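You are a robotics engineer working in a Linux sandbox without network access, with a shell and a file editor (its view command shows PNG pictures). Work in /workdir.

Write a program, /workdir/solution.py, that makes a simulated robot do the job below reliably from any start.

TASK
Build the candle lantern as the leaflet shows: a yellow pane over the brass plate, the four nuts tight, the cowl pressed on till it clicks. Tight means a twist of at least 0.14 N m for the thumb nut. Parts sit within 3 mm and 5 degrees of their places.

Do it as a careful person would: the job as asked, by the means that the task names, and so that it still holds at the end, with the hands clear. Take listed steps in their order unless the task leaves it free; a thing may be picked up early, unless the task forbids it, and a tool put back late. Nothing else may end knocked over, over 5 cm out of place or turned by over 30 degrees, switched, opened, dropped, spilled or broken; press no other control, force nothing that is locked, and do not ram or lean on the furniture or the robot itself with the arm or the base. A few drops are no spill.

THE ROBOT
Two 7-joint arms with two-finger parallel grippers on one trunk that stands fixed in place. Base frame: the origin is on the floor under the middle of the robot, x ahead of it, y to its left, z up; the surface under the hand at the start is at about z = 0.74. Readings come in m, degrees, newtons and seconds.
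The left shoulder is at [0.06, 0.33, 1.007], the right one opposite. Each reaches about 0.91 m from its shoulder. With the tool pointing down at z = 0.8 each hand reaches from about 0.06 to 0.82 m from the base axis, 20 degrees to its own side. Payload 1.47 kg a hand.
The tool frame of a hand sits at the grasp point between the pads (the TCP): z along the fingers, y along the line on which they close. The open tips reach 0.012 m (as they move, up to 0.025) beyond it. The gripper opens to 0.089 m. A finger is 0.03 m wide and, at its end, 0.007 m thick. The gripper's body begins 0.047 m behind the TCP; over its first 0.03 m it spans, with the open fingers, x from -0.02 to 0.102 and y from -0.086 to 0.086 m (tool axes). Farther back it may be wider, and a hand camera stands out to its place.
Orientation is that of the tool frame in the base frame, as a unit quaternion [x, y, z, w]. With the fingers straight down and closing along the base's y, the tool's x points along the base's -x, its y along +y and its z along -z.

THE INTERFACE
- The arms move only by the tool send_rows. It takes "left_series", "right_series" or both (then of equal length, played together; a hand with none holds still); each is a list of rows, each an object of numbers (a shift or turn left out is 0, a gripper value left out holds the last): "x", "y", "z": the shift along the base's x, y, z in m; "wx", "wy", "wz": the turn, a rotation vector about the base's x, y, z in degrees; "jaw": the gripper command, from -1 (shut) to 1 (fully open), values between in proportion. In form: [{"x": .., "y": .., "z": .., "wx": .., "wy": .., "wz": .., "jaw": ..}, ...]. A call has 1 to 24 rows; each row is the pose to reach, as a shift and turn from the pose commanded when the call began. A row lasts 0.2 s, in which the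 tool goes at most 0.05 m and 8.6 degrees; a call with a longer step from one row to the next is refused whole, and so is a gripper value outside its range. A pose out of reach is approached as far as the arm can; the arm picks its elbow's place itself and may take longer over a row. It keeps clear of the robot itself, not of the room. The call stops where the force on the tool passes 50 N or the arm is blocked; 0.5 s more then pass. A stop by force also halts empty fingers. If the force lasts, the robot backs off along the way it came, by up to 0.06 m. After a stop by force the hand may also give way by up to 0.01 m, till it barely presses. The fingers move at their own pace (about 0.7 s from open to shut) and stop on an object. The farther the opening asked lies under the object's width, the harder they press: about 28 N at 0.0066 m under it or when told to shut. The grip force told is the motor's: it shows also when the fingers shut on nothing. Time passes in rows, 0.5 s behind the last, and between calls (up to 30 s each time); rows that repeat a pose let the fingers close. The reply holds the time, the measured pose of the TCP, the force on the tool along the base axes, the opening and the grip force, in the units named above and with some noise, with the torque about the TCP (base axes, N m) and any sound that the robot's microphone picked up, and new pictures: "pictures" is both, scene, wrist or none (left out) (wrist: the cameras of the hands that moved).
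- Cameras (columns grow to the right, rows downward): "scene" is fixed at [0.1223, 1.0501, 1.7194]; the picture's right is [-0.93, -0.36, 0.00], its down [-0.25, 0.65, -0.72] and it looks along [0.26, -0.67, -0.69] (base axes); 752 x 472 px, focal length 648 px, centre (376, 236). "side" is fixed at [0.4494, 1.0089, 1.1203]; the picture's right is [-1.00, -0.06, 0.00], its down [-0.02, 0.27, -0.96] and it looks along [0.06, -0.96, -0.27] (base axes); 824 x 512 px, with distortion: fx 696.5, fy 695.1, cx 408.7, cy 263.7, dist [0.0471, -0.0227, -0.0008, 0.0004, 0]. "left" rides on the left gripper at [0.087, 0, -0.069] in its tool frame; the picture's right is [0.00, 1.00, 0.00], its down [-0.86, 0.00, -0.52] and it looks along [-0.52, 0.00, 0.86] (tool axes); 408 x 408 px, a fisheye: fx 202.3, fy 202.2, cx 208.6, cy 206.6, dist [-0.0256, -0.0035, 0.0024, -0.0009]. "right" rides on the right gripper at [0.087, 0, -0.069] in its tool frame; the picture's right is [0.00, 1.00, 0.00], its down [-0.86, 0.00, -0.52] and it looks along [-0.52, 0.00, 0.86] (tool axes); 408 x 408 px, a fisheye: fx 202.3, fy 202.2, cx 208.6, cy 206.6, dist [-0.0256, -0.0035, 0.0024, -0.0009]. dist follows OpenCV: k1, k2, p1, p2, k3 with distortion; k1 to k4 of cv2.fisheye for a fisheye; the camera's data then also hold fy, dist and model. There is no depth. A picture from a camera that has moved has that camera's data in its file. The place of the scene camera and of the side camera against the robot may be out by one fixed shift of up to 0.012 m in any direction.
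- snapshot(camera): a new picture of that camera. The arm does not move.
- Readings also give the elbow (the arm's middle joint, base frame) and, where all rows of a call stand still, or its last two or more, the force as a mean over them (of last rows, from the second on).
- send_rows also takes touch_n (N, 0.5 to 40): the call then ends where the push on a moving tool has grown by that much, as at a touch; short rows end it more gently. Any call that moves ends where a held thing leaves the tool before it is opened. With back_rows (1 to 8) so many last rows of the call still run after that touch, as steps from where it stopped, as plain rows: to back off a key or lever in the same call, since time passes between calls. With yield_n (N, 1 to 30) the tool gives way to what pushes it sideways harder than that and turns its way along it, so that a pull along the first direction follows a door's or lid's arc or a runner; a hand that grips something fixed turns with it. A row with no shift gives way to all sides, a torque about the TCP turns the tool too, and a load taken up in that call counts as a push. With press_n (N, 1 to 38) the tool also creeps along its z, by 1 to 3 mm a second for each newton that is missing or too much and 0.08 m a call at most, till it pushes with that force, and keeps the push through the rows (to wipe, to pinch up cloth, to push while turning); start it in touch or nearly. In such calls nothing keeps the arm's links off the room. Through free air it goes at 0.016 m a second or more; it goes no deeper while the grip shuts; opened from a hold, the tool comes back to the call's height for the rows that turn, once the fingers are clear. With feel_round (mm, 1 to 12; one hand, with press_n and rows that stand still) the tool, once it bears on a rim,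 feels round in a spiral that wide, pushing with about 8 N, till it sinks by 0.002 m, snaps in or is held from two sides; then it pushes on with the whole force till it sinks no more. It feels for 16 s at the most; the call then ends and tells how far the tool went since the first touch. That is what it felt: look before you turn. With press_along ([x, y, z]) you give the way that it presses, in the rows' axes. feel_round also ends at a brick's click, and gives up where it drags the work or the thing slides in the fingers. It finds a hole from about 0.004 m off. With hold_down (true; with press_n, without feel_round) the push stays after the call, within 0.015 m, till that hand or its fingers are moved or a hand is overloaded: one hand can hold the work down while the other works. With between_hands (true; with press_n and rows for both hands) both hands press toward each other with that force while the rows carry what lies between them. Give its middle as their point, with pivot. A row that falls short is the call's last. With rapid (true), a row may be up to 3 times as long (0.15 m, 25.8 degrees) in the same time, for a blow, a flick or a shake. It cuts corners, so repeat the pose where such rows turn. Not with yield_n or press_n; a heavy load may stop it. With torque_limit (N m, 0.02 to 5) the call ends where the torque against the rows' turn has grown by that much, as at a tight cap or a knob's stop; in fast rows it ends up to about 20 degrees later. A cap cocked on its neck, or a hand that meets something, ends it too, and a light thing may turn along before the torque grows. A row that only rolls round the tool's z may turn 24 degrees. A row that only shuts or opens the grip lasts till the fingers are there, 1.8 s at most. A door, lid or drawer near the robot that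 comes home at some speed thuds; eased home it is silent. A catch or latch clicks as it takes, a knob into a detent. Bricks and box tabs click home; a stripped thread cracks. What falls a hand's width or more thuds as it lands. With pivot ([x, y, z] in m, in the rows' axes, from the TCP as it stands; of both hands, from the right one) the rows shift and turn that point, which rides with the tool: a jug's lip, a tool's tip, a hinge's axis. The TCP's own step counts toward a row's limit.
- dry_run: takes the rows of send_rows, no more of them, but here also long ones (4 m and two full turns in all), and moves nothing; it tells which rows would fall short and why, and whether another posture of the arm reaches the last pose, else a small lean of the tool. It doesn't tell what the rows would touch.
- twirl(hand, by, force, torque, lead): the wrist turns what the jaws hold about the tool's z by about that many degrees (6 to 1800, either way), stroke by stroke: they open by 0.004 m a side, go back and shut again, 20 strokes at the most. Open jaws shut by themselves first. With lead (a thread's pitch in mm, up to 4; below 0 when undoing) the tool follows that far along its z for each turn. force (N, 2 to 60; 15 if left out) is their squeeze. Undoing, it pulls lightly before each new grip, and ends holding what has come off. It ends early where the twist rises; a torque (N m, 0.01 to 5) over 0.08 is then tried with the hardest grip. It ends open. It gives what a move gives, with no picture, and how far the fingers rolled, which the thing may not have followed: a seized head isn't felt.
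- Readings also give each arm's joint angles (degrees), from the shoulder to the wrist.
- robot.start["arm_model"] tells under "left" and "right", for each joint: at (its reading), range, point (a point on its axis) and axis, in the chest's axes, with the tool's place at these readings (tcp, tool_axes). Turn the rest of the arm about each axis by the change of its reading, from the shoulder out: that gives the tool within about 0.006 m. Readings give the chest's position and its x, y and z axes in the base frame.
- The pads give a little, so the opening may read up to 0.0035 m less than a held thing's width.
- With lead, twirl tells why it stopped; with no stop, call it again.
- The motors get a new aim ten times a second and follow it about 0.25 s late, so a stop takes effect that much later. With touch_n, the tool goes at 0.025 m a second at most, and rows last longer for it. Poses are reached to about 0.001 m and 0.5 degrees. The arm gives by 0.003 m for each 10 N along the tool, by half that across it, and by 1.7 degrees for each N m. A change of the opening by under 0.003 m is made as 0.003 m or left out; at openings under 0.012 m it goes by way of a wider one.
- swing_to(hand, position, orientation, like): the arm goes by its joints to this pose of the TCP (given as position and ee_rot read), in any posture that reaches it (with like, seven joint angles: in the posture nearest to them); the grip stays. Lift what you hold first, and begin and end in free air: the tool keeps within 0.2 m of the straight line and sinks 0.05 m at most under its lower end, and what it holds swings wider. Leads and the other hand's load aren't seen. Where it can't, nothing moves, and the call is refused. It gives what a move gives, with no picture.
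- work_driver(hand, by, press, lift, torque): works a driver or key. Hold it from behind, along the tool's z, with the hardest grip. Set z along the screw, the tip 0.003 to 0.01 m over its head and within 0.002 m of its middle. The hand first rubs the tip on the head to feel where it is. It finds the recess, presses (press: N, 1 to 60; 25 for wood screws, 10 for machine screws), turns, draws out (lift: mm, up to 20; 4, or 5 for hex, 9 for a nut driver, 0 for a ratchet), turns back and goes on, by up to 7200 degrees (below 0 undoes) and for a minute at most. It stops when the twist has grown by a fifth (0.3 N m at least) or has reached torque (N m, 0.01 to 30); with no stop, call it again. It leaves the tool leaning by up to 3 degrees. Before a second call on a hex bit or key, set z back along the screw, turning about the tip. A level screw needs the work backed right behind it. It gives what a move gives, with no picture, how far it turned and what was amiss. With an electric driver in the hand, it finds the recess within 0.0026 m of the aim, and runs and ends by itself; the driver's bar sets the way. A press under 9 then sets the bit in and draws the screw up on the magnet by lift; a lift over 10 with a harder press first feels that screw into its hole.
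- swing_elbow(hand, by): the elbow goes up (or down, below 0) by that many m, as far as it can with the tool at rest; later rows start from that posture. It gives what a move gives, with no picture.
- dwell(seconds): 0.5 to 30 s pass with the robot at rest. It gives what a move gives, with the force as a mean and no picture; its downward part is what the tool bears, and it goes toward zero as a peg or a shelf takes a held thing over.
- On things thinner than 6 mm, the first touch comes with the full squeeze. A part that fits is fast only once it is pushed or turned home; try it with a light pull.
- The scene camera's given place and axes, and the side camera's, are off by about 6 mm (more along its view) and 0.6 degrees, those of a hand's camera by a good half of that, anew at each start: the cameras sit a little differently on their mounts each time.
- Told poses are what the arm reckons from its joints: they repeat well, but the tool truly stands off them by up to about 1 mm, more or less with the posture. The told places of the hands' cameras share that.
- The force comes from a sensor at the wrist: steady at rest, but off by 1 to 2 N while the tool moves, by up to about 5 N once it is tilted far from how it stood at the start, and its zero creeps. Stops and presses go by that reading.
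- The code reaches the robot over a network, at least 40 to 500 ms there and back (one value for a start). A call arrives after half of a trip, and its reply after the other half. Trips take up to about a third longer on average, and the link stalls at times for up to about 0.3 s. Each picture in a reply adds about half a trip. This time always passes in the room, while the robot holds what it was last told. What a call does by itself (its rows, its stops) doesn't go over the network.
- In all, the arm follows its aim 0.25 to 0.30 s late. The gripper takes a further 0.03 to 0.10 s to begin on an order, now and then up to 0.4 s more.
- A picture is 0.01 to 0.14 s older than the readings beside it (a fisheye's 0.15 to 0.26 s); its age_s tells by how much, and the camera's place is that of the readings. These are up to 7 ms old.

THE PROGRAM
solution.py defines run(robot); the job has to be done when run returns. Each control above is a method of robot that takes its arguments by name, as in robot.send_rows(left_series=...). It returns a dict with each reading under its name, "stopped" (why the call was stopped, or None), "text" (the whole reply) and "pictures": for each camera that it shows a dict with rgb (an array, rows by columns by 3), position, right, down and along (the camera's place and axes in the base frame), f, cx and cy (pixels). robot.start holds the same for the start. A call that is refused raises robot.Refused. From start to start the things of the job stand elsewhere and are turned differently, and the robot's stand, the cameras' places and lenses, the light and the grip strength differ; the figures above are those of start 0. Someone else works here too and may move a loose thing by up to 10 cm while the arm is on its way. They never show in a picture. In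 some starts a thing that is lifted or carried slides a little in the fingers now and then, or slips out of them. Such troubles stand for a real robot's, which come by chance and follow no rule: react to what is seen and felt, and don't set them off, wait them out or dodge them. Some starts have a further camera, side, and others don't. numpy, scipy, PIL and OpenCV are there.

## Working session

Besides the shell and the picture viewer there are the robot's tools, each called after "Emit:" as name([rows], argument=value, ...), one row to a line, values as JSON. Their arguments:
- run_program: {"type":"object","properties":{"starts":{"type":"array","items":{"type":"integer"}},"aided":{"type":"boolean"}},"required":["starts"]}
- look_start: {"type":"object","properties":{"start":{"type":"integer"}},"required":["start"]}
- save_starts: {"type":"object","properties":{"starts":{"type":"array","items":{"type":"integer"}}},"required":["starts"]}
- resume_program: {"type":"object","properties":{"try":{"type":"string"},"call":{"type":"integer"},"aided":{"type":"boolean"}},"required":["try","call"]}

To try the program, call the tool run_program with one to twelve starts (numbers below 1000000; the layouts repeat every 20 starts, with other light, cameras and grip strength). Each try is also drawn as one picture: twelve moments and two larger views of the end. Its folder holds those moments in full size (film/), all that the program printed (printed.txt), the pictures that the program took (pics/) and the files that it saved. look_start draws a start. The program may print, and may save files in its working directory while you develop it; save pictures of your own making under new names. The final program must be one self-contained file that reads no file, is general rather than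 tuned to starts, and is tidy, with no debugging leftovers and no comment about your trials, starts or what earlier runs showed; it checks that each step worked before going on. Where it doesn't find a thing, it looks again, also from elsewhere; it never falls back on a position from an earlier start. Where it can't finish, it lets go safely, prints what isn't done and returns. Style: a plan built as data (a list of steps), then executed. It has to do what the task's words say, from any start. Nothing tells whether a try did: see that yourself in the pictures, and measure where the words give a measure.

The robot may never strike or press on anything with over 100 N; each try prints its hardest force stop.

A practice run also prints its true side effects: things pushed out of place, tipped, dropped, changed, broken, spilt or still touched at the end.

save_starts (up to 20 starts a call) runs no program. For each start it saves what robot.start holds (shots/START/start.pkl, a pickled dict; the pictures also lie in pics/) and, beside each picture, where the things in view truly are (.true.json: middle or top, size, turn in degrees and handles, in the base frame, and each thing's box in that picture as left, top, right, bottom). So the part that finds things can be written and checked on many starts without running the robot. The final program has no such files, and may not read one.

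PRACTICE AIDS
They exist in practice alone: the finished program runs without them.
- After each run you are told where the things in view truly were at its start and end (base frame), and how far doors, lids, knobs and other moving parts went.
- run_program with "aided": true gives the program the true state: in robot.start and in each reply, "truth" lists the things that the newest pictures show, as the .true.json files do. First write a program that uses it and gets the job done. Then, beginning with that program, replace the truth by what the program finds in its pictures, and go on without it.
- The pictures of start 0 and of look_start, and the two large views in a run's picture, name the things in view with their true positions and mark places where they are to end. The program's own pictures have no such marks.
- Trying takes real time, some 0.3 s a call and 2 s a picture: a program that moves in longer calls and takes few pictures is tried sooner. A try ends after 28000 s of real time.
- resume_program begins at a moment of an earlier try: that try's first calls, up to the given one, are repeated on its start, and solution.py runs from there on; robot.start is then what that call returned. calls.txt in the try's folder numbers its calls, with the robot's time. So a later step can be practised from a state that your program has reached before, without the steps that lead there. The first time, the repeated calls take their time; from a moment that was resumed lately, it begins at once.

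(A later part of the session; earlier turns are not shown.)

```bash
cd /workdir; cat src/a_geometry.py src/b_shapes.py src/c_parts.py
```

```text
import contextlib
import functools
import itertools
import math
from dataclasses import dataclass, field

import cv2
import numpy as np
from scipy import ndimage
from scipy.spatial.transform import Rotation

# ---------------------------------------------------------------------------
# Poses: 4 x 4 matrices, lengths in metres, angles in degrees
# ---------------------------------------------------------------------------

MM = 0.001
UP = np.array([0.0, 0.0, 1.0])
FLIP = np.diag([-1.0, 1.0, -1.0, 1.0])


def pose(x=0.0, y=0.0, z=0.0, yaw=0.0):
    c, s = math.cos(math.radians(yaw)), math.sin(math.radians(yaw))
    return np.array([[c, -s, 0, x], [s, c, 0, y], [0, 0, 1, z], [0, 0, 0, 1.0]])


def downward(x, y, z, yaw):
    """A tool pose with the fingers straight down; at yaw 0 the camera is on the robot's side."""
    return pose(x, y, z, yaw) @ FLIP


def compose(rotation, position):
    matrix = np.eye(4)
    matrix[:3, :3], matrix[:3, 3] = rotation, position
    return matrix


def turn(vector):
    """The pose that only turns, by a rotation vector in degrees."""
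    return compose(Rotation.from_rotvec(vector, degrees=True).as_matrix(), 0.0)


def inverse(matrix):
    return np.linalg.inv(matrix)


def apply(matrix, points):
    return np.asarray(points) @ matrix[:3, :3].T + matrix[:3, 3]


def shifted(matrix, x=0.0, y=0.0, z=0.0):
    return pose(x, y, z) @ matrix


def at_height(matrix, z):
    return shifted(matrix, z=z - matrix[2, 3])


def yaw_of(matrix):
    return math.degrees(math.atan2(-matrix[0, 1], matrix[1, 1]))


def tilt_of(matrix):
    return math.degrees(math.acos(min(1.0, max(-1.0, matrix[2, 2]))))


def lean_of(tool):
    return 180.0 - tilt_of(tool)


def unleaned(tool):
    return downward(*tool[:3, 3], yaw_of(tool))


def drawn_back(tool, distance):
    return tool @ pose(z=-distance)


def wrap(angle, period=360.0):
    return (angle + period / 2) % period - period / 2


def difference(goal, start):
    """Shift and rotation vector (degrees), in base axes, that lead from start to goal."""
    rotation = Rotation.from_matrix(goal[:3, :3] @ start[:3, :3].T)
    return goal[:3, 3] - start[:3, 3], rotation.as_rotvec(degrees=True)


def nudged(matrix, step):
    """The pose after a step (shift, rotation vector in radians) along its own axes."""
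    return matrix @ compose(Rotation.from_rotvec(step[3:]).as_matrix(), step[:3])


def offset_from(reference, matrix):
    """The inverse of nudged."""
    local = inverse(reference) @ matrix
    return np.r_[local[:3, 3], Rotation.from_matrix(local[:3, :3]).as_rotvec()]


def unit(vectors):
    return vectors / np.maximum(np.linalg.norm(vectors, axis=-1, keepdims=True), 1e-12)


def apart(a, b):
    """The distance between two poses, seen from above."""
    return float(np.linalg.norm(a[:2, 3] - b[:2, 3]))


# ---------------------------------------------------------------------------
# Shapes: convex solids (for hiding and clearance) and the edges that a camera sees
# ---------------------------------------------------------------------------

TABLE, WOOD, BRASS, TIN, WAX, COPPER, BLACK, YELLOW, TEAL, HOLE, PALE, THREAD, GREY, PAPER, ROBOT = range(15)


def rectangle(half_x, half_y, x=0.0, y=0.0):
    return np.array([[x + half_x, y + half_y], [x - half_x, y + half_y],
                     [x - half_x, y - half_y], [x + half_x, y - half_y]])


def polygon(radius, x=0.0, y=0.0, sides=20):
    angles = np.arange(sides) * 2 * np.pi / sides
    return np.c_[x + radius * np.cos(angles), y + radius * np.sin(angles)]


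class Shape:
    """A rigid thing in its own frame, whose origin is the middle of its foot."""

    def __init__(self):
        self.solids, self.lines, self.rings, self.drums = [], [], [], []

    def solid(self, material, low, z0, z1, high=None, smooth=False):
        """A convex solid between the outline low at z0 and the outline high at z1."""
        a = np.c_[low, np.full(len(low), z0)]
        b = np.c_[low if high is None else high, np.full(len(low), z1)]
        sides = unit(np.cross(np.roll(a, -1, 0) - a, b - a))
        normals = np.vstack([UP, -UP, sides])
        offsets = np.r_[z1, -z0, (sides * a).sum(1)]
        faces = np.round((normals + 1) * 2) @ [1, 5, 25]
        if smooth:
            faces[2:] = 125
        corners = np.vstack([a, b])
        middle = corners.mean(0)
        radius = np.linalg.norm(corners - middle, axis=1).max()
        self.solids.append((material, normals, offsets, faces, middle, radius, corners))
        return self

    def outline(self, points, z):
        loop = np.c_[points, np.full(len(points), z)]
        self.lines += list(zip(loop, np.roll(loop, -1, 0)))
        return self

    def cage(self, low, z0, z1, high=None):
        high = low if high is None else high
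        self.lines += [(np.r_[a, z0], np.r_[b, z1]) for a, b in zip(low, high)]
        return self.outline(low, z0).outline(high, z1)

    def block(self, material, low, z0, z1, high=None):
        return self.solid(material, low, z0, z1, high).cage(low, z0, z1, high)

    def ring(self, radius, z, x=0.0, y=0.0):
        self.rings.append((x, y, z, radius))
        return self

    def drum(self, material, radius, z0, z1, x=0.0, y=0.0, rims=True):
        self.solid(material, polygon(radius, x, y, 24 if radius > 5 * MM else 10), z0, z1, smooth=True)
        self.drums.append((x, y, z0, z1, radius))
        return self.ring(radius, z0, x, y).ring(radius, z1, x, y) if rims else self

    def add(self, other, place):
        """Take in another shape, which stands upright at place."""
        rotation, shift = place[:3, :3], place[:3, 3]
        for material, normals, offsets, faces, middle, radius, corners in other.solids:
            normals = normals @ rotation.T
            self.solids.append((material, normals, offsets + normals @ shift, faces,
                                apply(place, middle), radius, apply(place, corners)))
        self.lines += [(apply(place, a), apply(place, b)) for a, b in other.lines]
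        self.rings += [(*apply(place, ring[:3]), ring[3]) for ring in other.rings]
        self.drums += [(*apply(place, (x, y, z0)), z1 + shift[2], radius) for x, y, z0, z1, radius in other.drums]
        return self

    def distance(self, points):
        """Roughly how far points are outside the shape."""
        return np.min([(points @ normals.T - offsets).max(1) for _, normals, offsets, *_ in self.solids], 0)

    def corners(self):
        return np.vstack([solid[6] for solid in self.solids])

    def surface(self):
        """Points strewn evenly over the outside, and the normals there."""
        corners, skin = self.corners(), 0.5 * MM
        points = np.random.default_rng(0).uniform(corners.min(0) - skin, corners.max(0) + skin, (40000, 3))
        points = points[np.abs(self.distance(points) - skin / 2) < skin / 2][:360]
        slopes = [self.distance(points + 1e-6 * axis) - self.distance(points) for axis in np.eye(3)]
        return points, unit(np.transpose(slopes))

    def edge_points(self, eye, step):
        """Points along all edges for a camera at eye, their directions, and the edge that each is on."""
        lines = list(self.lines)
        for x, y, z0, z1, radius in self.drums:
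            distance = math.hypot(eye[0] - x, eye[1] - y)
            if distance > 1.2 * radius:
                for sign in (1, -1):
                    angle = math.atan2(eye[1] - y, eye[0] - x) + sign * math.acos(radius / distance)
                    foot = [x + radius * math.cos(angle), y + radius * math.sin(angle)]
                    lines.append((np.r_[foot, z0], np.r_[foot, z1]))
        points, directions = [], []
        for a, b in lines:
            count = max(1, round(math.dist(a, b) / step))
            points.append(a + np.outer((np.arange(count) + 0.5) / count, b - a))
            directions.append(np.tile(unit(b - a), (count, 1)))
        for x, y, z, radius in self.rings:
            count = 6 * max(2, round(radius / step))
            for spokes in np.split(np.c_[polygon(1.0, sides=count), np.zeros(count)], 6):
                points.append([x, y, z] + radius * spokes)
                directions.append(np.cross(UP, spokes))
        labels = np.repeat(np.arange(len(points)), [len(edge) for edge in points])
        return np.vstack(points), np.vstack(directions), labels


def cast(scene, eye, rays):
    """Distance, material and face of what each ray meets first; scene lists (shape, pose)."""
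    depth = np.full(len(rays), np.inf)
    material = np.full(len(rays), TABLE)
    face = np.zeros(len(rays))
    for shape, place in scene:
        origin, local = apply(inverse(place), eye), rays @ place[:3, :3]
        for kind, normals, offsets, faces, middle, radius, _ in shape.solids:
            to_middle = middle - origin
            along = local @ to_middle
            near = np.flatnonzero((to_middle @ to_middle - along ** 2 < radius ** 2) & (along > -radius))
            if not len(near):
                continue
            slope = local[near] @ normals.T
            slope[np.abs(slope) < 1e-9] = 1e-9
            reach = (offsets - normals @ origin) / slope
            entries = np.where(slope < 0, reach, -np.inf)
            entry = entries.max(1)
            hit = (entry < np.where(slope > 0, reach, np.inf).min(1)) & (entry > 0) & (entry < depth[near])
            index = near[hit]
            depth[index], material[index], face[index] = entry[hit], kind, faces[entries[hit].argmax(1)]
    return depth, material, face



# ---------------------------------------------------------------------------
# The kit and the gripper
# ---------------------------------------------------------------------------

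TABLE_HEIGHT = 0.74
HALF, PLATE_TOP, ROD, ROD_TOP = 62 * MM, 16 * MM, 46 * MM, 123 * MM
POST_LENGTH, PANE_HEIGHT, FRAME_THICKNESS = 90 * MM, 86 * MM, 10 * MM
CORNERS = [(ROD, ROD), (-ROD, ROD), (-ROD, -ROD), (ROD, -ROD)]
FILM = 0.05 * MM


def square(half, x=0.0, y=0.0):
    return rectangle(half, half, x, y)


def base_shape():
    shape = Shape().block(WOOD, square(HALF), 0, PLATE_TOP)
    for x, y in CORNERS:
        shape.drum(BRASS, 2.05 * MM, PLATE_TOP, 111 * MM, x, y, rims=False)
        shape.drum(THREAD, 2.45 * MM, 111 * MM, ROD_TOP - MM, x, y)
    return shape


def post_shape():
    """The grooves are in the faces towards +x and +y."""
    h, w, d = 10 * MM, 2.22 * MM, 6 * MM
    shape = Shape()
    for x0, x1, y0, y1 in [(-h, d, -h, d), (d, h, -h, -w), (d, h, w, h), (-h, -w, d, h), (w, d, d, h)]:
        shape.solid(WOOD, rectangle((x1 - x0) / 2, (y1 - y0) / 2, (x0 + x1) / 2, (y0 + y1) / 2), 0, POST_LENGTH)
    section = [(h, h), (w, h), (w, d), (-w, d), (-w, h), (-h, h), (-h, -h), (h, -h), (h, -w), (d, -w), (d, w), (h, w)]
    shape.cage(np.array(section), 0, POST_LENGTH)
    return shape.solid(HOLE, polygon(3.1 * MM), -FILM, POST_LENGTH + FILM).ring(3.1 * MM, POST_LENGTH)


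def pane_shape(colour):
    chamfer = 3 * MM
    wide, narrow = rectangle(39.4 * MM, 1.4 * MM), rectangle(39.4 * MM - chamfer, 1.4 * MM)
    shape = Shape().block(colour, narrow, 0, chamfer, wide).block(colour, wide, PANE_HEIGHT - chamfer, PANE_HEIGHT, narrow)
    shape.lines += [(np.r_[corner, chamfer], np.r_[corner, PANE_HEIGHT - chamfer]) for corner in wide]
    return shape.solid(colour, wide, chamfer, PANE_HEIGHT - chamfer)


def frame_shape():
    window, shape = 32 * MM, Shape()
    for middle in ((HALF + window) / 2, -(HALF + window) / 2):
        shape.solid(WOOD, rectangle((HALF - window) / 2, HALF, middle, 0), 0, FRAME_THICKNESS)
        shape.solid(WOOD, rectangle(window, (HALF - window) / 2, 0, middle), 0, FRAME_THICKNESS)
    for x, y in CORNERS:
        hole = square(3.35 * MM, x, y)
        shape.solid(HOLE, hole, 0, FRAME_THICKNESS + FILM).outline(hole, FRAME_THICKNESS)
    return shape.cage(square(HALF), 0, FRAME_THICKNESS).cage(square(window), 0, FRAME_THICKNESS)


def nut_shape():
    shape = Shape().drum(BRASS, 7 * MM, 0, 4 * MM).drum(BRASS, 11 * MM, 4 * MM, 14 * MM)
    return shape.solid(HOLE, polygon(2.5 * MM), -FILM, 14 * MM + FILM).ring(2.5 * MM, 14 * MM)


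def hood_shape():
    shape = Shape().block(COPPER, square(30.5 * MM), 0, 6 * MM).block(COPPER, square(35 * MM), 6 * MM, 8.3 * MM)
    shape.block(COPPER, square(35 * MM), 8.3 * MM, 30 * MM, square(13 * MM))
    return shape.drum(COPPER, 11.8 * MM, 30 * MM, 49.3 * MM)


def cowl_shape():
    shape = Shape().drum(BLACK, 15 * MM, 0, 8.3 * MM).drum(BLACK, 17.7 * MM, 8.3 * MM, 18 * MM)
    return shape.solid(BLACK, polygon(17.7 * MM), 18 * MM, 24 * MM, polygon(3 * MM), smooth=True)


def dish_shape():
    shape = Shape().drum(TIN, 23 * MM, 0.7 * MM, 16 * MM)
    return shape.solid(GREY, polygon(20 * MM, sides=32), 3 * MM, 16 * MM + FILM).ring(20 * MM, 16 * MM)


def candle_shape():
    return Shape().drum(WAX, 18.6 * MM, 2.4 * MM, 44.5 * MM)


def post_rack_shape():
    shape = Shape().block(PALE, rectangle(102 * MM, 18.5 * MM), 0, 10 * MM)
    for x in (-75, -25, 25, 75):
        shape.drum(BRASS, 2 * MM, 10 * MM, 30 * MM, x * MM)
    return shape


def tip_reach(gap):
    """How far the fingertips stand beyond the TCP at this opening."""
    return float(np.interp(gap, [0, 0.022, 0.036, 0.049, 0.067, 0.078, 0.089],
                           [0.0247, 0.0253, 0.0246, 0.023, 0.0194, 0.0163, 0.0125]))


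@functools.lru_cache(64)
def gripper_shape(gap):
    """The fingers with their links, the body and the camera, in the tool frame."""
    tip = tip_reach(gap)
    shape = Shape()
    for side in (1, -1):
        def slab(half_x, inner, outer):
            return rectangle(half_x, (outer - inner) / 2, 0, side * ((gap + inner + outer) / 2))

        shape.solid(ROBOT, slab(0.016, 0.0, 0.0075), tip - 0.04, tip)
        shape.solid(ROBOT, slab(0.016, 0.003, 0.012), tip - 0.05, tip - 0.009)
        shape.solid(ROBOT, slab(0.02, 0.004, 0.052 - 0.12 * gap), -0.08, -0.035)
        shape.solid(ROBOT, slab(0.02, 0.004, 0.05), -0.04, tip - 0.038, slab(0.018, 0.004, 0.02))
    shape.solid(ROBOT, rectangle(0.04, 0.05), -0.075, -0.045, rectangle(0.022, 0.05))
    shape.solid(ROBOT, rectangle(0.04, 0.05), -0.25, -0.075)
    shape.solid(ROBOT, rectangle(0.02, 0.018, 0.086), -0.25, -0.05)
    return shape.solid(ROBOT, rectangle(0.068, 0.03, 0.008), -0.25, -0.09)


def leaflet_shape():
    """The leaflet and the room behind it; its lower edge runs along y, and it leans back towards +x."""
    return Shape().block(PAPER, rectangle(0.12, 0.205, 0.12), 0, 0.26, rectangle(0.05, 0.205, 0.19))


@dataclass(eq=False)
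class Grip:
    """A pose of the tool in the frame of a part."""
    place: np.ndarray
    width: float            # between the pads
    room: float = 16 * MM   # how much wider the fingers open to pass the part
    doubt: float = 0.0      # counts against it when a grip is chosen


def can_stand(tool, width):
    """Whether a part can be stood on the table by a tool that has this pose in the part's frame."""
    return lean_of(tool) < MOST_LEAN and apply(tool, gripper_shape(width).corners())[:, 2].min() > -5 * MM


ROUND, SIDES = tuple(range(0, 360, 15)), (0, 90, 180, 270)
MOST_LEAN = 46.0
SIDEWAYS = turn([0, -90, 0])


def grips_round(tips, width, headings, *more):
    """The grips whose fingertips have the pose tips, turned about the part's axis."""
    return [Grip(pose(yaw=heading) @ drawn_back(tips, tip_reach(width)), width, *more) for heading in headings]


def side_grips(width, waist, digs, headings=ROUND, room=12 * MM):
    """Grips that leave the part free above its waist; the fingertips pass its axis by one of digs, best by the first."""
    return [grip for rank, dig in enumerate(digs) for grip in
            grips_round(pose(-dig * MM, 0, waist * MM - 15 * MM) @ SIDEWAYS @ pose(yaw=180), width * MM, headings, room, 3.0 + 3 * rank)]


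def foot_grips(width, waist, headings=ROUND):
    return grips_round(pose(z=waist * MM), width * MM, headings, 16 * MM, 3.0)


@dataclass(eq=False)
class Kind:
    """A sort of part: how it is recognised, and how it is gripped."""
    name: str
    shape: Shape
    colour: int
    level: float            # the height at which its section tells it best
    period: float           # the turn about the upright after which it is the same again; 0 if it is round
    count: int = 1
    width: float = 0.0      # between the pads
    tips: float = 0.0       # the fingertips' height above its foot
    headings: tuple = ROUND
    offsets: tuple = (0.0,)
    stand: float = 0.0      # the height of its foot in its rack
    waist: float = 0.0      # the height that parts the fingers of two hands when one gives it to the other
    odd_grips: list = ()    # for when it lies on its side or upside down
    flip_axis: tuple = ()   # half a turn about this axis leaves it the same

    def __post_init__(self):
        self.height = self.shape.corners()[:, 2].max()
        self.centre = UP * self.height / 2
        self.flips = [np.eye(4)]
        if self.flip_axis:
            self.flips.append(pose(*self.centre) @ turn(180 * unit(np.array(self.flip_axis))) @ pose(*-self.centre))

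    def grips(self, lean=0.0, above=0.0):
        """Its grips from above, with the fingertips no lower than above."""
        tips = max(above, self.tips) + 0.015 * abs(math.sin(math.radians(lean)))
        return [grip for offset in self.offsets
                for grip in grips_round(downward(0, offset, tips, 0) @ turn([0, lean, 0]), self.width, self.headings)]

    def pinches(self):
        """Grips from every direction on any two of its sides, for where there is no room for the others."""
        grips, points, room = [], self.shape.edge_points(self.centre, MM)[0], 8 * MM
        for heading, angle in itertools.product(SIDES if self.period else ROUND[::2], ROUND):
            frame = pose(yaw=heading) @ turn([0, angle, 0])
            local = apply(inverse(frame), points)
            width = round(np.ptp(local[:, 1]), 4)
            x, _, z = local[np.abs(local[:, 1]) > width / 2 - 0.2 * MM].T       # what the pads can touch
            offsets = np.linspace(x.min() - 2 * MM, x.max() + 2 * MM, 3 + int(np.ptp(x) / 0.03))
            for offset, dig in itertools.product(offsets, (20, 13, 7)):
                padded = np.abs(x - offset) < 14 * MM
                place = frame @ pose(offset, 0, z[padded].min(initial=1.0) + dig * MM - tip_reach(width))
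                if padded.any() and width < 0.08 and gripper_shape(width + room).distance(apply(inverse(place), points[::4])).min() > MM:
                    grips.append(Grip(place, width, room, 17 - dig / 4 + 2 * (offset in offsets[[0, -1]]) - 4 * can_stand(place, width)))
        return sorted(grips, key=lambda grip: grip.doubt)


DIAGONAL = ROD * math.sqrt(2)
PANE = dict(level=72 * MM, period=180, count=2, width=3 * MM, tips=50 * MM, headings=(0, 180), stand=8 * MM,
            waist=48 * MM, flip_axis=(0, 1, 0),
            odd_grips=[*side_grips(78.8, 48, (7, 2.8), (90, 270), 7 * MM), *side_grips(78.8, 28, (7, 2.8), (90, 270), 7 * MM),
                       *side_grips(3, 46, (-15, -28), (0, 180))])
BASE = Kind("base", base_shape(), WOOD, 10 * MM, 90, 1, 4.5 * MM, 85 * MM, (45, 135, 225, 315), (DIAGONAL, -DIAGONAL))
DISH = Kind("dish", dish_shape(), GREY, 13 * MM, 0, 1, 46 * MM, 6 * MM,
            waist=7.5 * MM, odd_grips=side_grips(46, 7.5, (10,)) + foot_grips(46, 7.5))
CANDLE = Kind("candle", candle_shape(), WAX, 30 * MM, 0, 1, 38 * MM, 17 * MM,
              waist=21 * MM, odd_grips=side_grips(38, 21, (12, 5)) + foot_grips(38, 21))
POST = Kind("post", post_shape(), WOOD, 70 * MM, 360, 4, 20 * MM, 52 * MM, SIDES, stand=10 * MM, waist=48 * MM, flip_axis=(1, 1, 0),
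            odd_grips=side_grips(20, 48, (7, 0), SIDES) + side_grips(20, 22, (7, 0), SIDES))
YELLOW_PANE = Kind("yellow pane", pane_shape(YELLOW), YELLOW, **PANE)
TEAL_PANE = Kind("teal pane", pane_shape(TEAL), TEAL, **PANE)
FRAME = Kind("frame", frame_shape(), WOOD, 7 * MM, 90, 1, 30 * MM, 1.5 * MM, SIDES, (47 * MM, -47 * MM), flip_axis=(1, 1, 0),
             odd_grips=grips_round(pose(36 * MM, 0, 5 * MM) @ SIDEWAYS @ pose(yaw=90), 10 * MM, SIDES, 16 * MM, 3.0))
NUT = Kind("nut", nut_shape(), BRASS, 10 * MM, 0, 4, 22 * MM, 3.5 * MM,
           waist=8.5 * MM, odd_grips=side_grips(22, 8.5, (7,)) + foot_grips(22, 8.5))
HOOD = Kind("hood", hood_shape(), COPPER, 8 * MM, 90, 1, 24 * MM, 33 * MM,
            waist=18 * MM, odd_grips=side_grips(70, 18, (0, -15), SIDES) + foot_grips(70, 18, SIDES))
COWL = Kind("cowl", cowl_shape(), BLACK, 13 * MM, 0, 1, 36 * MM, 5 * MM,
            waist=12 * MM, odd_grips=side_grips(36, 12, (7, 3)) + foot_grips(36, 12))
LEAFLET = Kind("leaflet", leaflet_shape(), PAPER, 3 * MM, 180)
POST_RACK = Kind("post rack", post_rack_shape(), PALE, 0, 180)
PANE_RACK = Kind("pane rack", Shape().block(PALE, rectangle(44.5 * MM, 68 * MM), 0, 20 * MM), PALE, 0, 180)
PANES, RACKS = (YELLOW_PANE, TEAL_PANE), (POST_RACK, PANE_RACK)
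```

```bash
cd /workdir; cat src/d_vision.py src/e_finder.py
```

```text
# ---------------------------------------------------------------------------
# Pictures of the hand cameras, and fitting shapes to their edges
# ---------------------------------------------------------------------------

COLOURS = np.array([[205, 165, 115], [100, 68, 50], [165, 125, 30], [205, 200, 190], [185, 45, 40],
                    [190, 100, 55], [50, 52, 55], [200, 150, 22], [45, 115, 120], [35, 22, 12],
                    [185, 160, 110], [205, 175, 70], [150, 146, 140], [225, 222, 215], [40, 38, 36]], float)
TONES = {   # the ranges of hue, saturation and brightness that a material shows
    TABLE: ((27, 38), (0.28, 0.56), (0.42, 1.1)), WOOD: ((10, 28.5), (0.18, 0.85), (0.1, 0.6)),
    BRASS: ((35.5, 66), (0.5, 1.1), (0.35, 2)), YELLOW: ((33, 50), (0.56, 1.1), (0.35, 2)),
    COPPER: ((14, 27), (0.58, 1.1), (0.46, 2)), WAX: ((-15, 13), (0.48, 1.1), (0.25, 2)),
    TEAL: ((55, 200), (0.09, 1.1), (0.2, 0.8)), GREY: ((-90, 270), (-1, 0.27), (0.33, 2)),
    BLACK: ((-90, 270), (-1, 0.36), (-1, 0.36)), PAPER: ((-90, 270), (-1, 0.2), (0.55, 2))}
TONE_BLUR = (3.0, 0.06, 0.06)
TABLE_AREA = ((0.2, -0.52), (0.82, 0.62))
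FIELD_OF_VIEW = 63.0
POINT_NOISE, EDGE_NOISE = 0.35, 0.2     # pixels: of each point, and shared by the points of one edge


class Unknown:
    """A pose to be estimated, with what is known about it beforehand."""

    def __init__(self, value, shift, angle):
        self.value = value.copy()
        self.expect(shift, angle)

    def expect(self, shift, angle, axes=np.eye(4)):
        """Take the present value as the prior, with spreads (m, degrees) along axes given in its own frame."""
        spread = np.r_[np.broadcast_to(shift, 3), np.radians(np.broadcast_to(angle, 3))]
        axes = np.kron(np.eye(2), axes[:3, :3])
        self.prior, self.weight = self.value.copy(), axes @ np.diag(spread ** -2.0) @ axes.T


class Body(Unknown):
    """A shape that rests in the base frame or, if held, in the tool frame."""

    def __init__(self, shape, value, shift, angle, held=False):
        super().__init__(value, shift, angle)
        self.shape, self.held = shape, held
        self.support, self.count = 0.0, 0

    def place(self, view):
        return view.tool @ view.slack.value @ self.value if self.held else self.value


class View:
    """One picture of a hand camera, with the tool's pose and the camera's mount on it."""

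    def __init__(self, picture, tool, mount, gap, load=()):
        self.rgb = np.array(picture["rgb"], np.float32)
        self.tool, self.mount, self.gap, self.load, self.tones = tool, mount, gap, list(load), {}
        self.slack = Unknown(np.eye(4), 0.4 * MM, 0.08)
        self.focal = np.array([picture["f"], picture.get("fy", picture["f"])])
        self.centre = np.array([picture["cx"], picture["cy"]])
        self.angles = np.linspace(0, 1.6, 3201)
        self.radii = self.angles * (1 + sum(k * self.angles ** (2 * i + 2) for i, k in enumerate(picture["dist"])))
        self.rgb *= self.balance()

    def balance(self):
        """The gain for each colour that gives the table its usual colour."""
        pixels = np.mgrid[8:self.rgb.shape[1]:6, 8:self.rgb.shape[0]:6].reshape(2, -1).T
        rays = self.rays(pixels)
        spots = self.eye + rays * ((TABLE_HEIGHT - self.eye[2]) / np.minimum(rays[:, 2], -1e-3))[:, None]
        red, green, blue = (self.rgb[pixels[:, 1], pixels[:, 0]] + 1.0).T
        wood = (self.inside(pixels) & np.all((spots[:, :2] > TABLE_AREA[0]) & (spots[:, :2] < TABLE_AREA[1]), 1)
                & (abs(green / red - 0.8) < 0.11) & (abs(blue / red - 0.54) < 0.2) & (red > 90))
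        if wood.sum() < 30:
            return 1.0
        wood &= red >= np.median(red[wood])
        return COLOURS[TABLE] / np.median(np.c_[red, green, blue][wood], 0)

    @property
    def camera(self):
        return self.tool @ self.slack.value @ self.mount.value

    @property
    def eye(self):
        return self.camera[:3, 3]

    def project(self, points):
        local = apply(inverse(self.camera), points)
        sideways = np.maximum(np.hypot(local[..., 0], local[..., 1]), 1e-9)
        radius = np.interp(np.arctan2(sideways, local[..., 2]), self.angles, self.radii)
        return self.centre + self.focal * local[..., :2] * (radius / sideways)[..., None]

    def rays(self, pixels):
        flat = (pixels - self.centre) / self.focal
        radius = np.maximum(np.linalg.norm(flat, axis=-1, keepdims=True), 1e-9)
        angle = np.interp(radius, self.radii, self.angles)
        return np.concatenate([flat / radius * np.sin(angle), np.cos(angle)], -1) @ self.camera[:3, :3].T

    def inside(self, pixels, margin=5):
        size = np.array(self.rgb.shape[1::-1])
        limit = np.interp(math.radians(FIELD_OF_VIEW), self.angles, self.radii)
        return (np.all((pixels > margin) & (pixels < size - 1 - margin), -1)
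                & (np.linalg.norm((pixels - self.centre) / self.focal, axis=-1) < limit))

    def colours(self, pixels, image=None, order=cv2.INTER_CUBIC):
        """The picture's values at pixels, an array of rows by columns by 2."""
        image = self.rgb if image is None else image
        return cv2.remap(image, np.ascontiguousarray(pixels, np.float32), None, order)

    def tone(self, material):
        """A picture of how well each pixel's colour suits the material, from 0 to 1."""
        if material not in self.tones:
            hsv = cv2.cvtColor(np.maximum(self.rgb, 1.0) / 255, cv2.COLOR_RGB2HSV)
            hsv[..., 0] = wrap(hsv[..., 0] - 90) + 90
            low, high = np.transpose(TONES[material])
            self.tones[material] = np.clip(0.5 + np.minimum(hsv - low, high - hsv) / TONE_BLUR, 0, 1).min(2).astype(np.float32)
        return self.tones[material]

    def clear(self):
        """A picture that is 1 where the camera looks past the gripper and its load."""
        height, width = self.rgb.shape[:2]
        pixels = np.mgrid[1.5:width:4, 1.5:height:4].T
        depth = cast([self.gripper(), *self.load], self.eye, self.rays(pixels.reshape(-1, 2)))[0]
        free = self.inside(pixels) & np.isinf(depth).reshape(pixels.shape[:2])
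        return cv2.resize(free.astype(np.float32), (width, height))

    def gripper(self):
        return gripper_shape(self.gap), self.tool @ self.slack.value


class Edges:
    """The edge points of one body that one view shows, with the step in colour expected there."""

    def __init__(self, view, body, scene):
        self.view, self.body = view, body
        place, eye = body.place(view), view.eye
        step = 2.0 * math.dist(eye, apply(place, body.shape.corners().mean(0))) / view.focal[0]
        self.points, self.directions, labels = body.shape.edge_points(apply(inverse(place), eye), step)
        world, pixels, normals = self.locate()
        distance = np.linalg.norm(world - eye, axis=1)
        seen = view.inside(pixels) & (cast(scene, eye, (world - eye) / distance[:, None])[0] > distance - 1.2 * MM)
        probes = pixels[seen, None] + np.array([-2.2, -0.5, 0.5, 2.2])[:, None] * normals[seen, None]
        _, material, face = cast(scene, eye, view.rays(probes.reshape(-1, 2)))
        material, face = material.reshape(-1, 4), (face + 200 * material).reshape(-1, 4)
        plain = (material[:, 0] == material[:, 1]) & (material[:, 2] == material[:, 3])
        border = material[:, 1] != material[:, 2]
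        crease = (face[:, 0] == face[:, 1]) & (face[:, 2] == face[:, 3]) & (face[:, 1] != face[:, 2])
        keep = plain & (border | crease) & (material != ROBOT).all(1)
        self.points, self.directions = self.points[seen][keep], self.directions[seen][keep]
        self.border = border[keep]
        labels = labels[seen][keep]
        self.weight = 1.0 / (POINT_NOISE ** 2 + EDGE_NOISE ** 2 * np.bincount(labels)[labels])
        self.materials = material[keep, 1:3]

    def locate(self):
        place = self.body.place(self.view)
        world = apply(place, self.points)
        pixels = self.view.project(world)
        along = unit(self.view.project(world + 1e-4 * self.directions @ place[:3, :3].T) - pixels)
        return world, pixels, np.c_[-along[:, 1], along[:, 0]]

    def strengths(self, pixels, normals, offsets):
        """How much the picture looks like the expected edge at these offsets (px) across it."""
        line = pixels[:, None] + offsets[:, None] * normals[:, None]
        rise = self.view.colours(line + 0.6 * normals[:, None]) - self.view.colours(line - 0.6 * normals[:, None])
        size = np.linalg.norm(rise, axis=2)
        before, after = (np.where((material == TABLE)[:, None, None], self.view.colours(line + side * normals[:, None]),
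                                  COLOURS[material][:, None]) for material, side in zip(self.materials.T, (-2.0, 2.0)))
        agreeing = (rise * unit(after - before)).sum(2)
        return np.where(self.border[:, None], 0.7 * np.maximum(agreeing, 0.0) + 0.3 * size, size)

    def measure(self, reach):
        """Look up to reach pixels across each edge point for the edge in the picture."""
        _, pixels, self.normals = self.locate()
        offsets = np.arange(-reach - 0.5, reach + 0.51, 0.5)
        strength = self.strengths(pixels, self.normals, offsets)
        inner = strength[:, 1:-1]
        peaks = (inner >= strength[:, :-2]) & (inner > strength[:, 2:])
        rating = peaks * inner * np.exp(-0.5 * (offsets[1:-1] / reach) ** 2)
        best, rows = rating.argmax(1) + 1, np.arange(len(pixels))
        before, peak, after = (strength[rows, best + i] for i in (-1, 0, 1))
        fine = np.clip(0.5 * (after - before) / np.maximum(2 * peak - before - after, 1e-6), -0.5, 0.5)
        self.found = pixels + (offsets[best] + 0.5 * fine)[:, None] * self.normals
        clarity = np.clip((peak - 5.0) / 25.0, 0.0, 1.0) * (rating.max(1) > 0)
        self.trust = clarity * np.where(self.border, 1.0, 0.3)

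    def linearise(self):
        """The misfits (px), and how they change with a step of the body, the tool and the mount."""
        view = self.view
        world = apply(self.body.place(view), self.points)
        pixels = view.project(world)
        misfit = ((self.found - pixels) * self.normals).sum(1)
        slope = np.stack([((view.project(world + 1e-5 * axis) - pixels) * self.normals).sum(1) * 1e5
                          for axis in np.eye(3)], 1)

        def through(frame):
            local = slope @ frame[:3, :3]
            return np.c_[local, np.cross(apply(inverse(frame), world), local)]

        terms = [(self.body, through(self.body.place(view))), (view.mount, -through(view.camera))]
        if not self.body.held:
            terms.append((view.slack, -through(view.tool @ view.slack.value)))
        return misfit, terms


def edges_of(view, bodies, others=()):
    scene = [(body.shape, body.place(view)) for body in bodies] + list(others) + [view.gripper()]
    return [edges for edges in (Edges(view, body, scene) for body in bodies) if len(edges.points)]


def likeness(view, body, others):
    """The body's edges that the picture shows just where they would be, less those that it does not."""
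    edges = Edges(view, body, [(body.shape, body.place(view)), view.gripper(), *others])
    if not len(edges.points):
        return 0.0
    _, pixels, normals = edges.locate()
    strength = edges.strengths(pixels, normals, np.array([-0.7, 0.0, 0.7])).max(1)
    return float(edges.weight @ (np.clip((strength - 3.0) / 20.0, 0.0, 1.0) - 0.4)) * EDGE_NOISE ** 2


def fit(sights, extra=(), others=(), reaches=(4.0, 2.5, 1.5, 1.0)):
    """Move the bodies of sights, a list of (view, bodies), and the extra unknowns to fit the pictures.

    Returns the covariance of each unknown. Each body is told which share of its edges was found.
    """
    bodies = list(dict.fromkeys(body for _, seen in sights for body in seen))
    unknowns = bodies + list(extra)
    slot = {unknown: slice(6 * i, 6 * i + 6) for i, unknown in enumerate(unknowns)}
    for reach in reaches:
        groups = [edges for view, seen in sights for edges in edges_of(view, seen, others)]
        for edges in groups:
            edges.measure(reach)
        for scale in (0.7 * reach, 0.45 * reach, 0.35 * reach):
            matrix, pull = np.zeros((6 * len(unknowns),) * 2), np.zeros(6 * len(unknowns))
            for unknown, where in slot.items():
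                matrix[where, where] = unknown.weight
                pull[where] = -unknown.weight @ offset_from(unknown.prior, unknown.value)
            for edges in groups:
                misfit, terms = edges.linearise()
                weight = edges.weight * edges.trust / (1 + (misfit / scale) ** 2)
                terms = [(slot[unknown], jacobian) for unknown, jacobian in terms if unknown in slot]
                for where, jacobian in terms:
                    pull[where] += jacobian.T @ (weight * misfit)
                    for where_too, jacobian_too in terms:
                        matrix[where, where_too] += jacobian.T @ (weight[:, None] * jacobian_too)
            step = np.linalg.solve(matrix, pull)
            for unknown, where in slot.items():
                unknown.value = nudged(unknown.value, step[where])
    for body in bodies:
        found = [((np.abs(edges.linearise()[0]) < 0.8) & (edges.trust > 0.15))[edges.border]
                 for edges in groups if edges.body is body]
        found = np.concatenate(found + [np.zeros(0)])
        body.count, body.support = len(found), float(found.sum() / max(len(found), 1))
    covariance = np.linalg.inv(matrix)
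    return {unknown: covariance[where, where] for unknown, where in slot.items()}



# ---------------------------------------------------------------------------
# Finding parts anywhere on the table
# ---------------------------------------------------------------------------

CELL = 2.5 * MM
SEARCH_AREA, LEAFLET_AREA = ((0.14, -0.58), (0.92, 0.68)), ((0.45, -0.5), (1.0, 0.65))
LEVEL = (0.1, 0.1)
LIKELY, SURE = 0.2, 0.55     # agreement of a fitted part with the pictures


class Part(Body):
    def __init__(self, kind, value):
        self.kind, self.rating = kind, 0.0
        super().__init__(kind.shape, value, MM, 1.0)
        self.views = []         # the pictures in which it was last found
        self.grasp = None       # its pose in the tool frame as it was picked up
        self.seat = None        # its pose in the base's frame, once it is on the lantern
        self.fast = False       # screwed tight or clicked home
        self.cloud = kind.shape.edge_points(np.zeros(3), 4 * MM)[0]

    def expect(self, shift, angle, axes=np.eye(4)):
        super().expect(shift, angle, axes)
        self.weight[5, 5] += 0.0 if self.kind.period else 1e8      # the turn of a round part does not show

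    def rest(self, shift, yaw, sink=0.2 * MM):
        """Expect it where it is thought to rest, within these spreads."""
        self.expect((shift, shift, sink), (*LEVEL, yaw), inverse(self.value))

    @property
    def top(self):
        return apply(self.value, self.shape.corners())[:, 2].max()

    @property
    def middle(self):
        return apply(self.value, self.kind.centre)

    @property
    def astray(self):
        """Whether it is anything but upright on the table or in its rack."""
        height = self.value[2, 3] - TABLE_HEIGHT
        return tilt_of(self.value) > 2.5 or min(abs(height), abs(height - self.kind.stand)) > 2.5 * MM

    def overlaps(self, parts):
        gaps = (a.shape.distance(apply(inverse(a.value) @ b.value, b.cloud))
                for other in parts if other.kind not in RACKS for a, b in ((self, other), (other, self)))
        return any(gap.min() < -2 * MM or np.mean(gap < 6 * MM) > 0.35 for gap in gaps)


def scene_of(parts):
    return [(part.shape, part.value) for part in parts]


def evidence(views, material, area, level):
    """A grid over the area, and how sure the views are that at this level a cell lies in a thing of this material."""
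    (x0, y0), (x1, y1) = area
    cells = np.moveaxis(np.mgrid[x0:x1:CELL, y0:y1:CELL], 0, -1)
    points, total, weights = np.dstack([cells, np.full(cells.shape[:2], level)]), 0.0, 1e-3
    for view in views:
        pixels = view.project(points)
        weight = view.colours(pixels, view.clear, cv2.INTER_LINEAR) * (0.3 / np.linalg.norm(points - view.eye, axis=-1)) ** 2
        total += weight * view.colours(pixels, view.tone(material) - 2.0 * (material != TABLE) * view.tone(TABLE), cv2.INTER_LINEAR)
        weights += weight
    return cells, np.clip(total / (weights + 0.05), 0.0, 1.0).astype(np.float32)


def find_table(views):
    """The part of the search area that is table: it ends at the table's near edge and at its right edge."""
    cells, layer = evidence(views, TABLE, SEARCH_AREA, TABLE_HEIGHT)
    x, y = cells[:, 0, 0], cells[0, :, 1]
    near = x[np.argmax(layer[:, np.abs(y + 0.05) < 0.35].mean(1) > 0.4)]
    return (near, y[np.argmax(layer[(near < x) & (x < 0.75)].mean(0) > 0.4)]), SEARCH_AREA[1]


def find_leaflet(views):
    """The leaflet, by the near edge of the largest white patch; as a list that is empty if there is none."""
    cells, layer = evidence(views, PAPER, LEAFLET_AREA, TABLE_HEIGHT + LEAFLET.level)
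    white = layer > 0.25
    labels = ndimage.label(ndimage.binary_dilation(white, iterations=3))[0] * white
    patch = cells[labels == 1 + np.bincount(labels.ravel(), minlength=2)[1:].argmax()]
    if len(patch) * CELL ** 2 < 0.005:
        return []
    edges = []
    for yaw in range(-40, 41):
        back, along = (patch @ pose(yaw=yaw)[:2, :2]).T
        along = along[back < back.min() + 0.03]
        edges.append((np.sum(back < back.min() + 0.01), pose(yaw=yaw) @ pose(back.min(), (along.min() + along.max()) / 2, TABLE_HEIGHT)))
    return [Part(LEAFLET, max(edges, key=lambda edge: edge[0])[1])]


def stencil(shape, place, level):
    """Weights that favour the shape's section at a level, and count against its surroundings."""
    radius = math.ceil(np.hypot(*apply(place, shape.corners())[:, :2].T).max() / CELL) + 5
    cells = np.mgrid[-radius:radius + 1, -radius:radius + 1].reshape(2, -1).T * CELL
    inner = shape.distance(apply(inverse(place), np.c_[cells, np.full(len(cells), level)])).reshape(2 * radius + 1, -1) < MM
    rim = ndimage.binary_dilation(inner, iterations=4) & ~ndimage.binary_dilation(inner)
    return (inner / inner.sum() - rim / rim.sum()).astype(np.float32)


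def candidates(views, kind, height, area):
    """Scores and poses, the best first, for a part of this kind that stands at this height."""
    cells, layer = evidence(views, kind.colour, area, height + kind.level)
    period = 90 if kind is POST else kind.period or 1
    yaws = np.arange(-period / 2, period / 2, min(6.0, 0.3 / np.abs(kind.shape.corners()[:, :2]).max()))
    best, best_yaw = np.zeros_like(layer), np.zeros_like(layer)
    for yaw in yaws:
        score = cv2.filter2D(layer, -1, stencil(kind.shape, pose(yaw=yaw), kind.level), borderType=cv2.BORDER_CONSTANT)
        best, best_yaw = np.maximum(best, score), np.where(score > best, yaw, best_yaw)
    found = []
    while best.max() > 0.12 and len(found) < 40:
        cell = np.unravel_index(best.argmax(), best.shape)
        found.append((float(best[cell]), pose(*cells[cell], height, best_yaw[cell])))
        best[np.linalg.norm(cells - cells[cell], axis=-1) < 16 * MM] = 0
    return found


def pixels_over(view, points, counts=(30, 30)):
    """A grid of pixels, so many columns and rows, over the picture of points."""
    lines = [np.linspace(values.min(), values.max(), count) for values, count in zip(view.project(points).T, counts)]
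    return np.stack(np.meshgrid(*lines), -1).reshape(-1, 2)


def tones_on(view, part, others, pixels):
    """How well those of pixels that should show the part's colour do so."""
    rays = view.rays(pixels)
    depth, material, _ = cast([(part.shape, part.place(view))], view.eye, rays)
    seen = view.inside(pixels) & (material == part.kind.colour) & (depth < cast([view.gripper(), *others], view.eye, rays)[0])
    return view.colours(pixels[None], view.tone(part.kind.colour), cv2.INTER_LINEAR)[0, seen]


def cover(views, part, others):
    """The share of the pixels where the part should be that have its colour."""
    tones = [tones_on(view, part, others, pixels_over(view, apply(part.place(view), part.shape.corners()))) for view in views]
    return float(np.concatenate([np.zeros(1), *tones]).mean())


def best_views(views, part, count=4):
    """The nearest of the views that show the part's place."""
    showing = [view for view in views if view.colours(view.project(part.middle)[None, None], view.clear)[0, 0] > 0.5]
    return sorted(showing, key=lambda view: math.dist(view.eye, part.middle))[:count]


def polish(views, part, others, spread=5 * MM):
    """Fit a roughly placed part to the pictures; returns how well it agrees with them, from 0 to 1."""
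    part.views, views, start, results = views, best_views(views, part), part.value, []
    starts = [start]
    if part.kind is POST and not part.astray:       # it may stand in its rack or beside it
        starts = [at_height(start @ pose(yaw=yaw), TABLE_HEIGHT + z) for yaw in (0, 30, -30) for z in (POST.stand, 0.0)]
    for part.value in starts:
        part.rest(spread, 15)
        fit([(view, [part]) for view in views], (), others, (6.0, 4.0, 2.5, 1.5))
        results.append((part.support, part.value))
    part.support, part.value = max(results, key=lambda result: result[0])
    return part.support * cover(views, part, others)


def recognise(views, kind, known, count):
    """Up to count upright parts of this kind that the views show, apart from the known ones."""
    others, found, doubtful = scene_of(known), [], []
    for score, place in candidates(views, kind, TABLE_HEIGHT + kind.stand, SEARCH_AREA):
        part = Part(kind, place)
        if len(found) < count and len(doubtful) < 8 and not part.overlaps(known + found):
            part.rating = polish(views, part, others) * min(1.0, score / 0.5)
            (found if part.rating > SURE and not part.overlaps(known + found) else doubtful).append(part)
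    for part in sorted(doubtful, key=lambda part: -part.rating):
        if len(found) < count and part.rating > LIKELY and not part.overlaps(known + found):
            found.append(part)
    dbg("recognise", kind.name, *[f"{p.rating:.2f}{'' if p in found else 'x'}" for p in dict.fromkeys(found + doubtful)])
    return found


def marks(views, part, others, patch, normal):
    """How far the middle of a patch stands out from its two flanks, on the sides towards +x, +y, -x and -y.

    The patch has rows of three points on the +x side. Also returns how well each side was seen.
    """
    contrasts, weights = np.zeros((2, 4, len(views)))
    for side, (index, view) in itertools.product(range(4), enumerate(views)):
        face = part.value @ pose(yaw=SIDES[side])
        points = apply(face, patch)
        pixels, rays = view.project(points), (points - view.eye).reshape(-1, 3)
        distance = np.linalg.norm(rays, axis=1)
        seen = cast([view.gripper(), *others], view.eye, unit(rays))[0] > distance
        seen = (seen.reshape(-1, 3) & view.inside(pixels)).all(1)
        facing = -unit(rays[1]) @ face[:3, :3] @ normal
        if facing > 0.15 and seen.any():
            light = np.log(view.colours(pixels)[seen].sum(2).clip(1))
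            contrasts[side, index] = np.median(np.median(np.c_[light[:, 1:2] - light[:, ::2], np.zeros(len(light))], 1))
            weights[side, index] = seen.mean() * facing ** 2 * (0.3 / distance.mean()) ** 4
    return contrasts, weights


def groove_scores(views, post, others):
    """For each quarter turn of the post, how strongly the pictures show its grooves there."""
    flanks = (-5.5 * MM, 0, 5.5 * MM)
    patches = [([[(9.5 * MM, y, z * MM) for y in flanks] for z in range(20, 86, 8)], (1, 0, 0)),
               ([[(7.5 * MM, y, POST_LENGTH) for y in flanks]], UP)]
    contrasts, weights = np.concatenate([marks(views, post, others, *patch) for patch in patches], 2)
    sides = ((np.minimum(np.abs(contrasts), 0.25) - 0.06) * weights).sum(1)
    return sides + np.roll(sides, -1)


def plate_scores(views, base, others):
    """For each side of the base, how strongly the pictures show the brass plate there (below 0: not there)."""
    patch = [[(HALF + MM, (y + flank) * MM, z * MM) for flank in (-32, 0, 32)] for y in (-10, 0, 10) for z in (6, 9)]
    contrasts, weights = marks(views, base, [*others, (base.shape, base.value)], patch, (1, 0, 0))
    return ((np.clip(contrasts, 0, 0.4) - 0.15) * weights).sum(1)
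```

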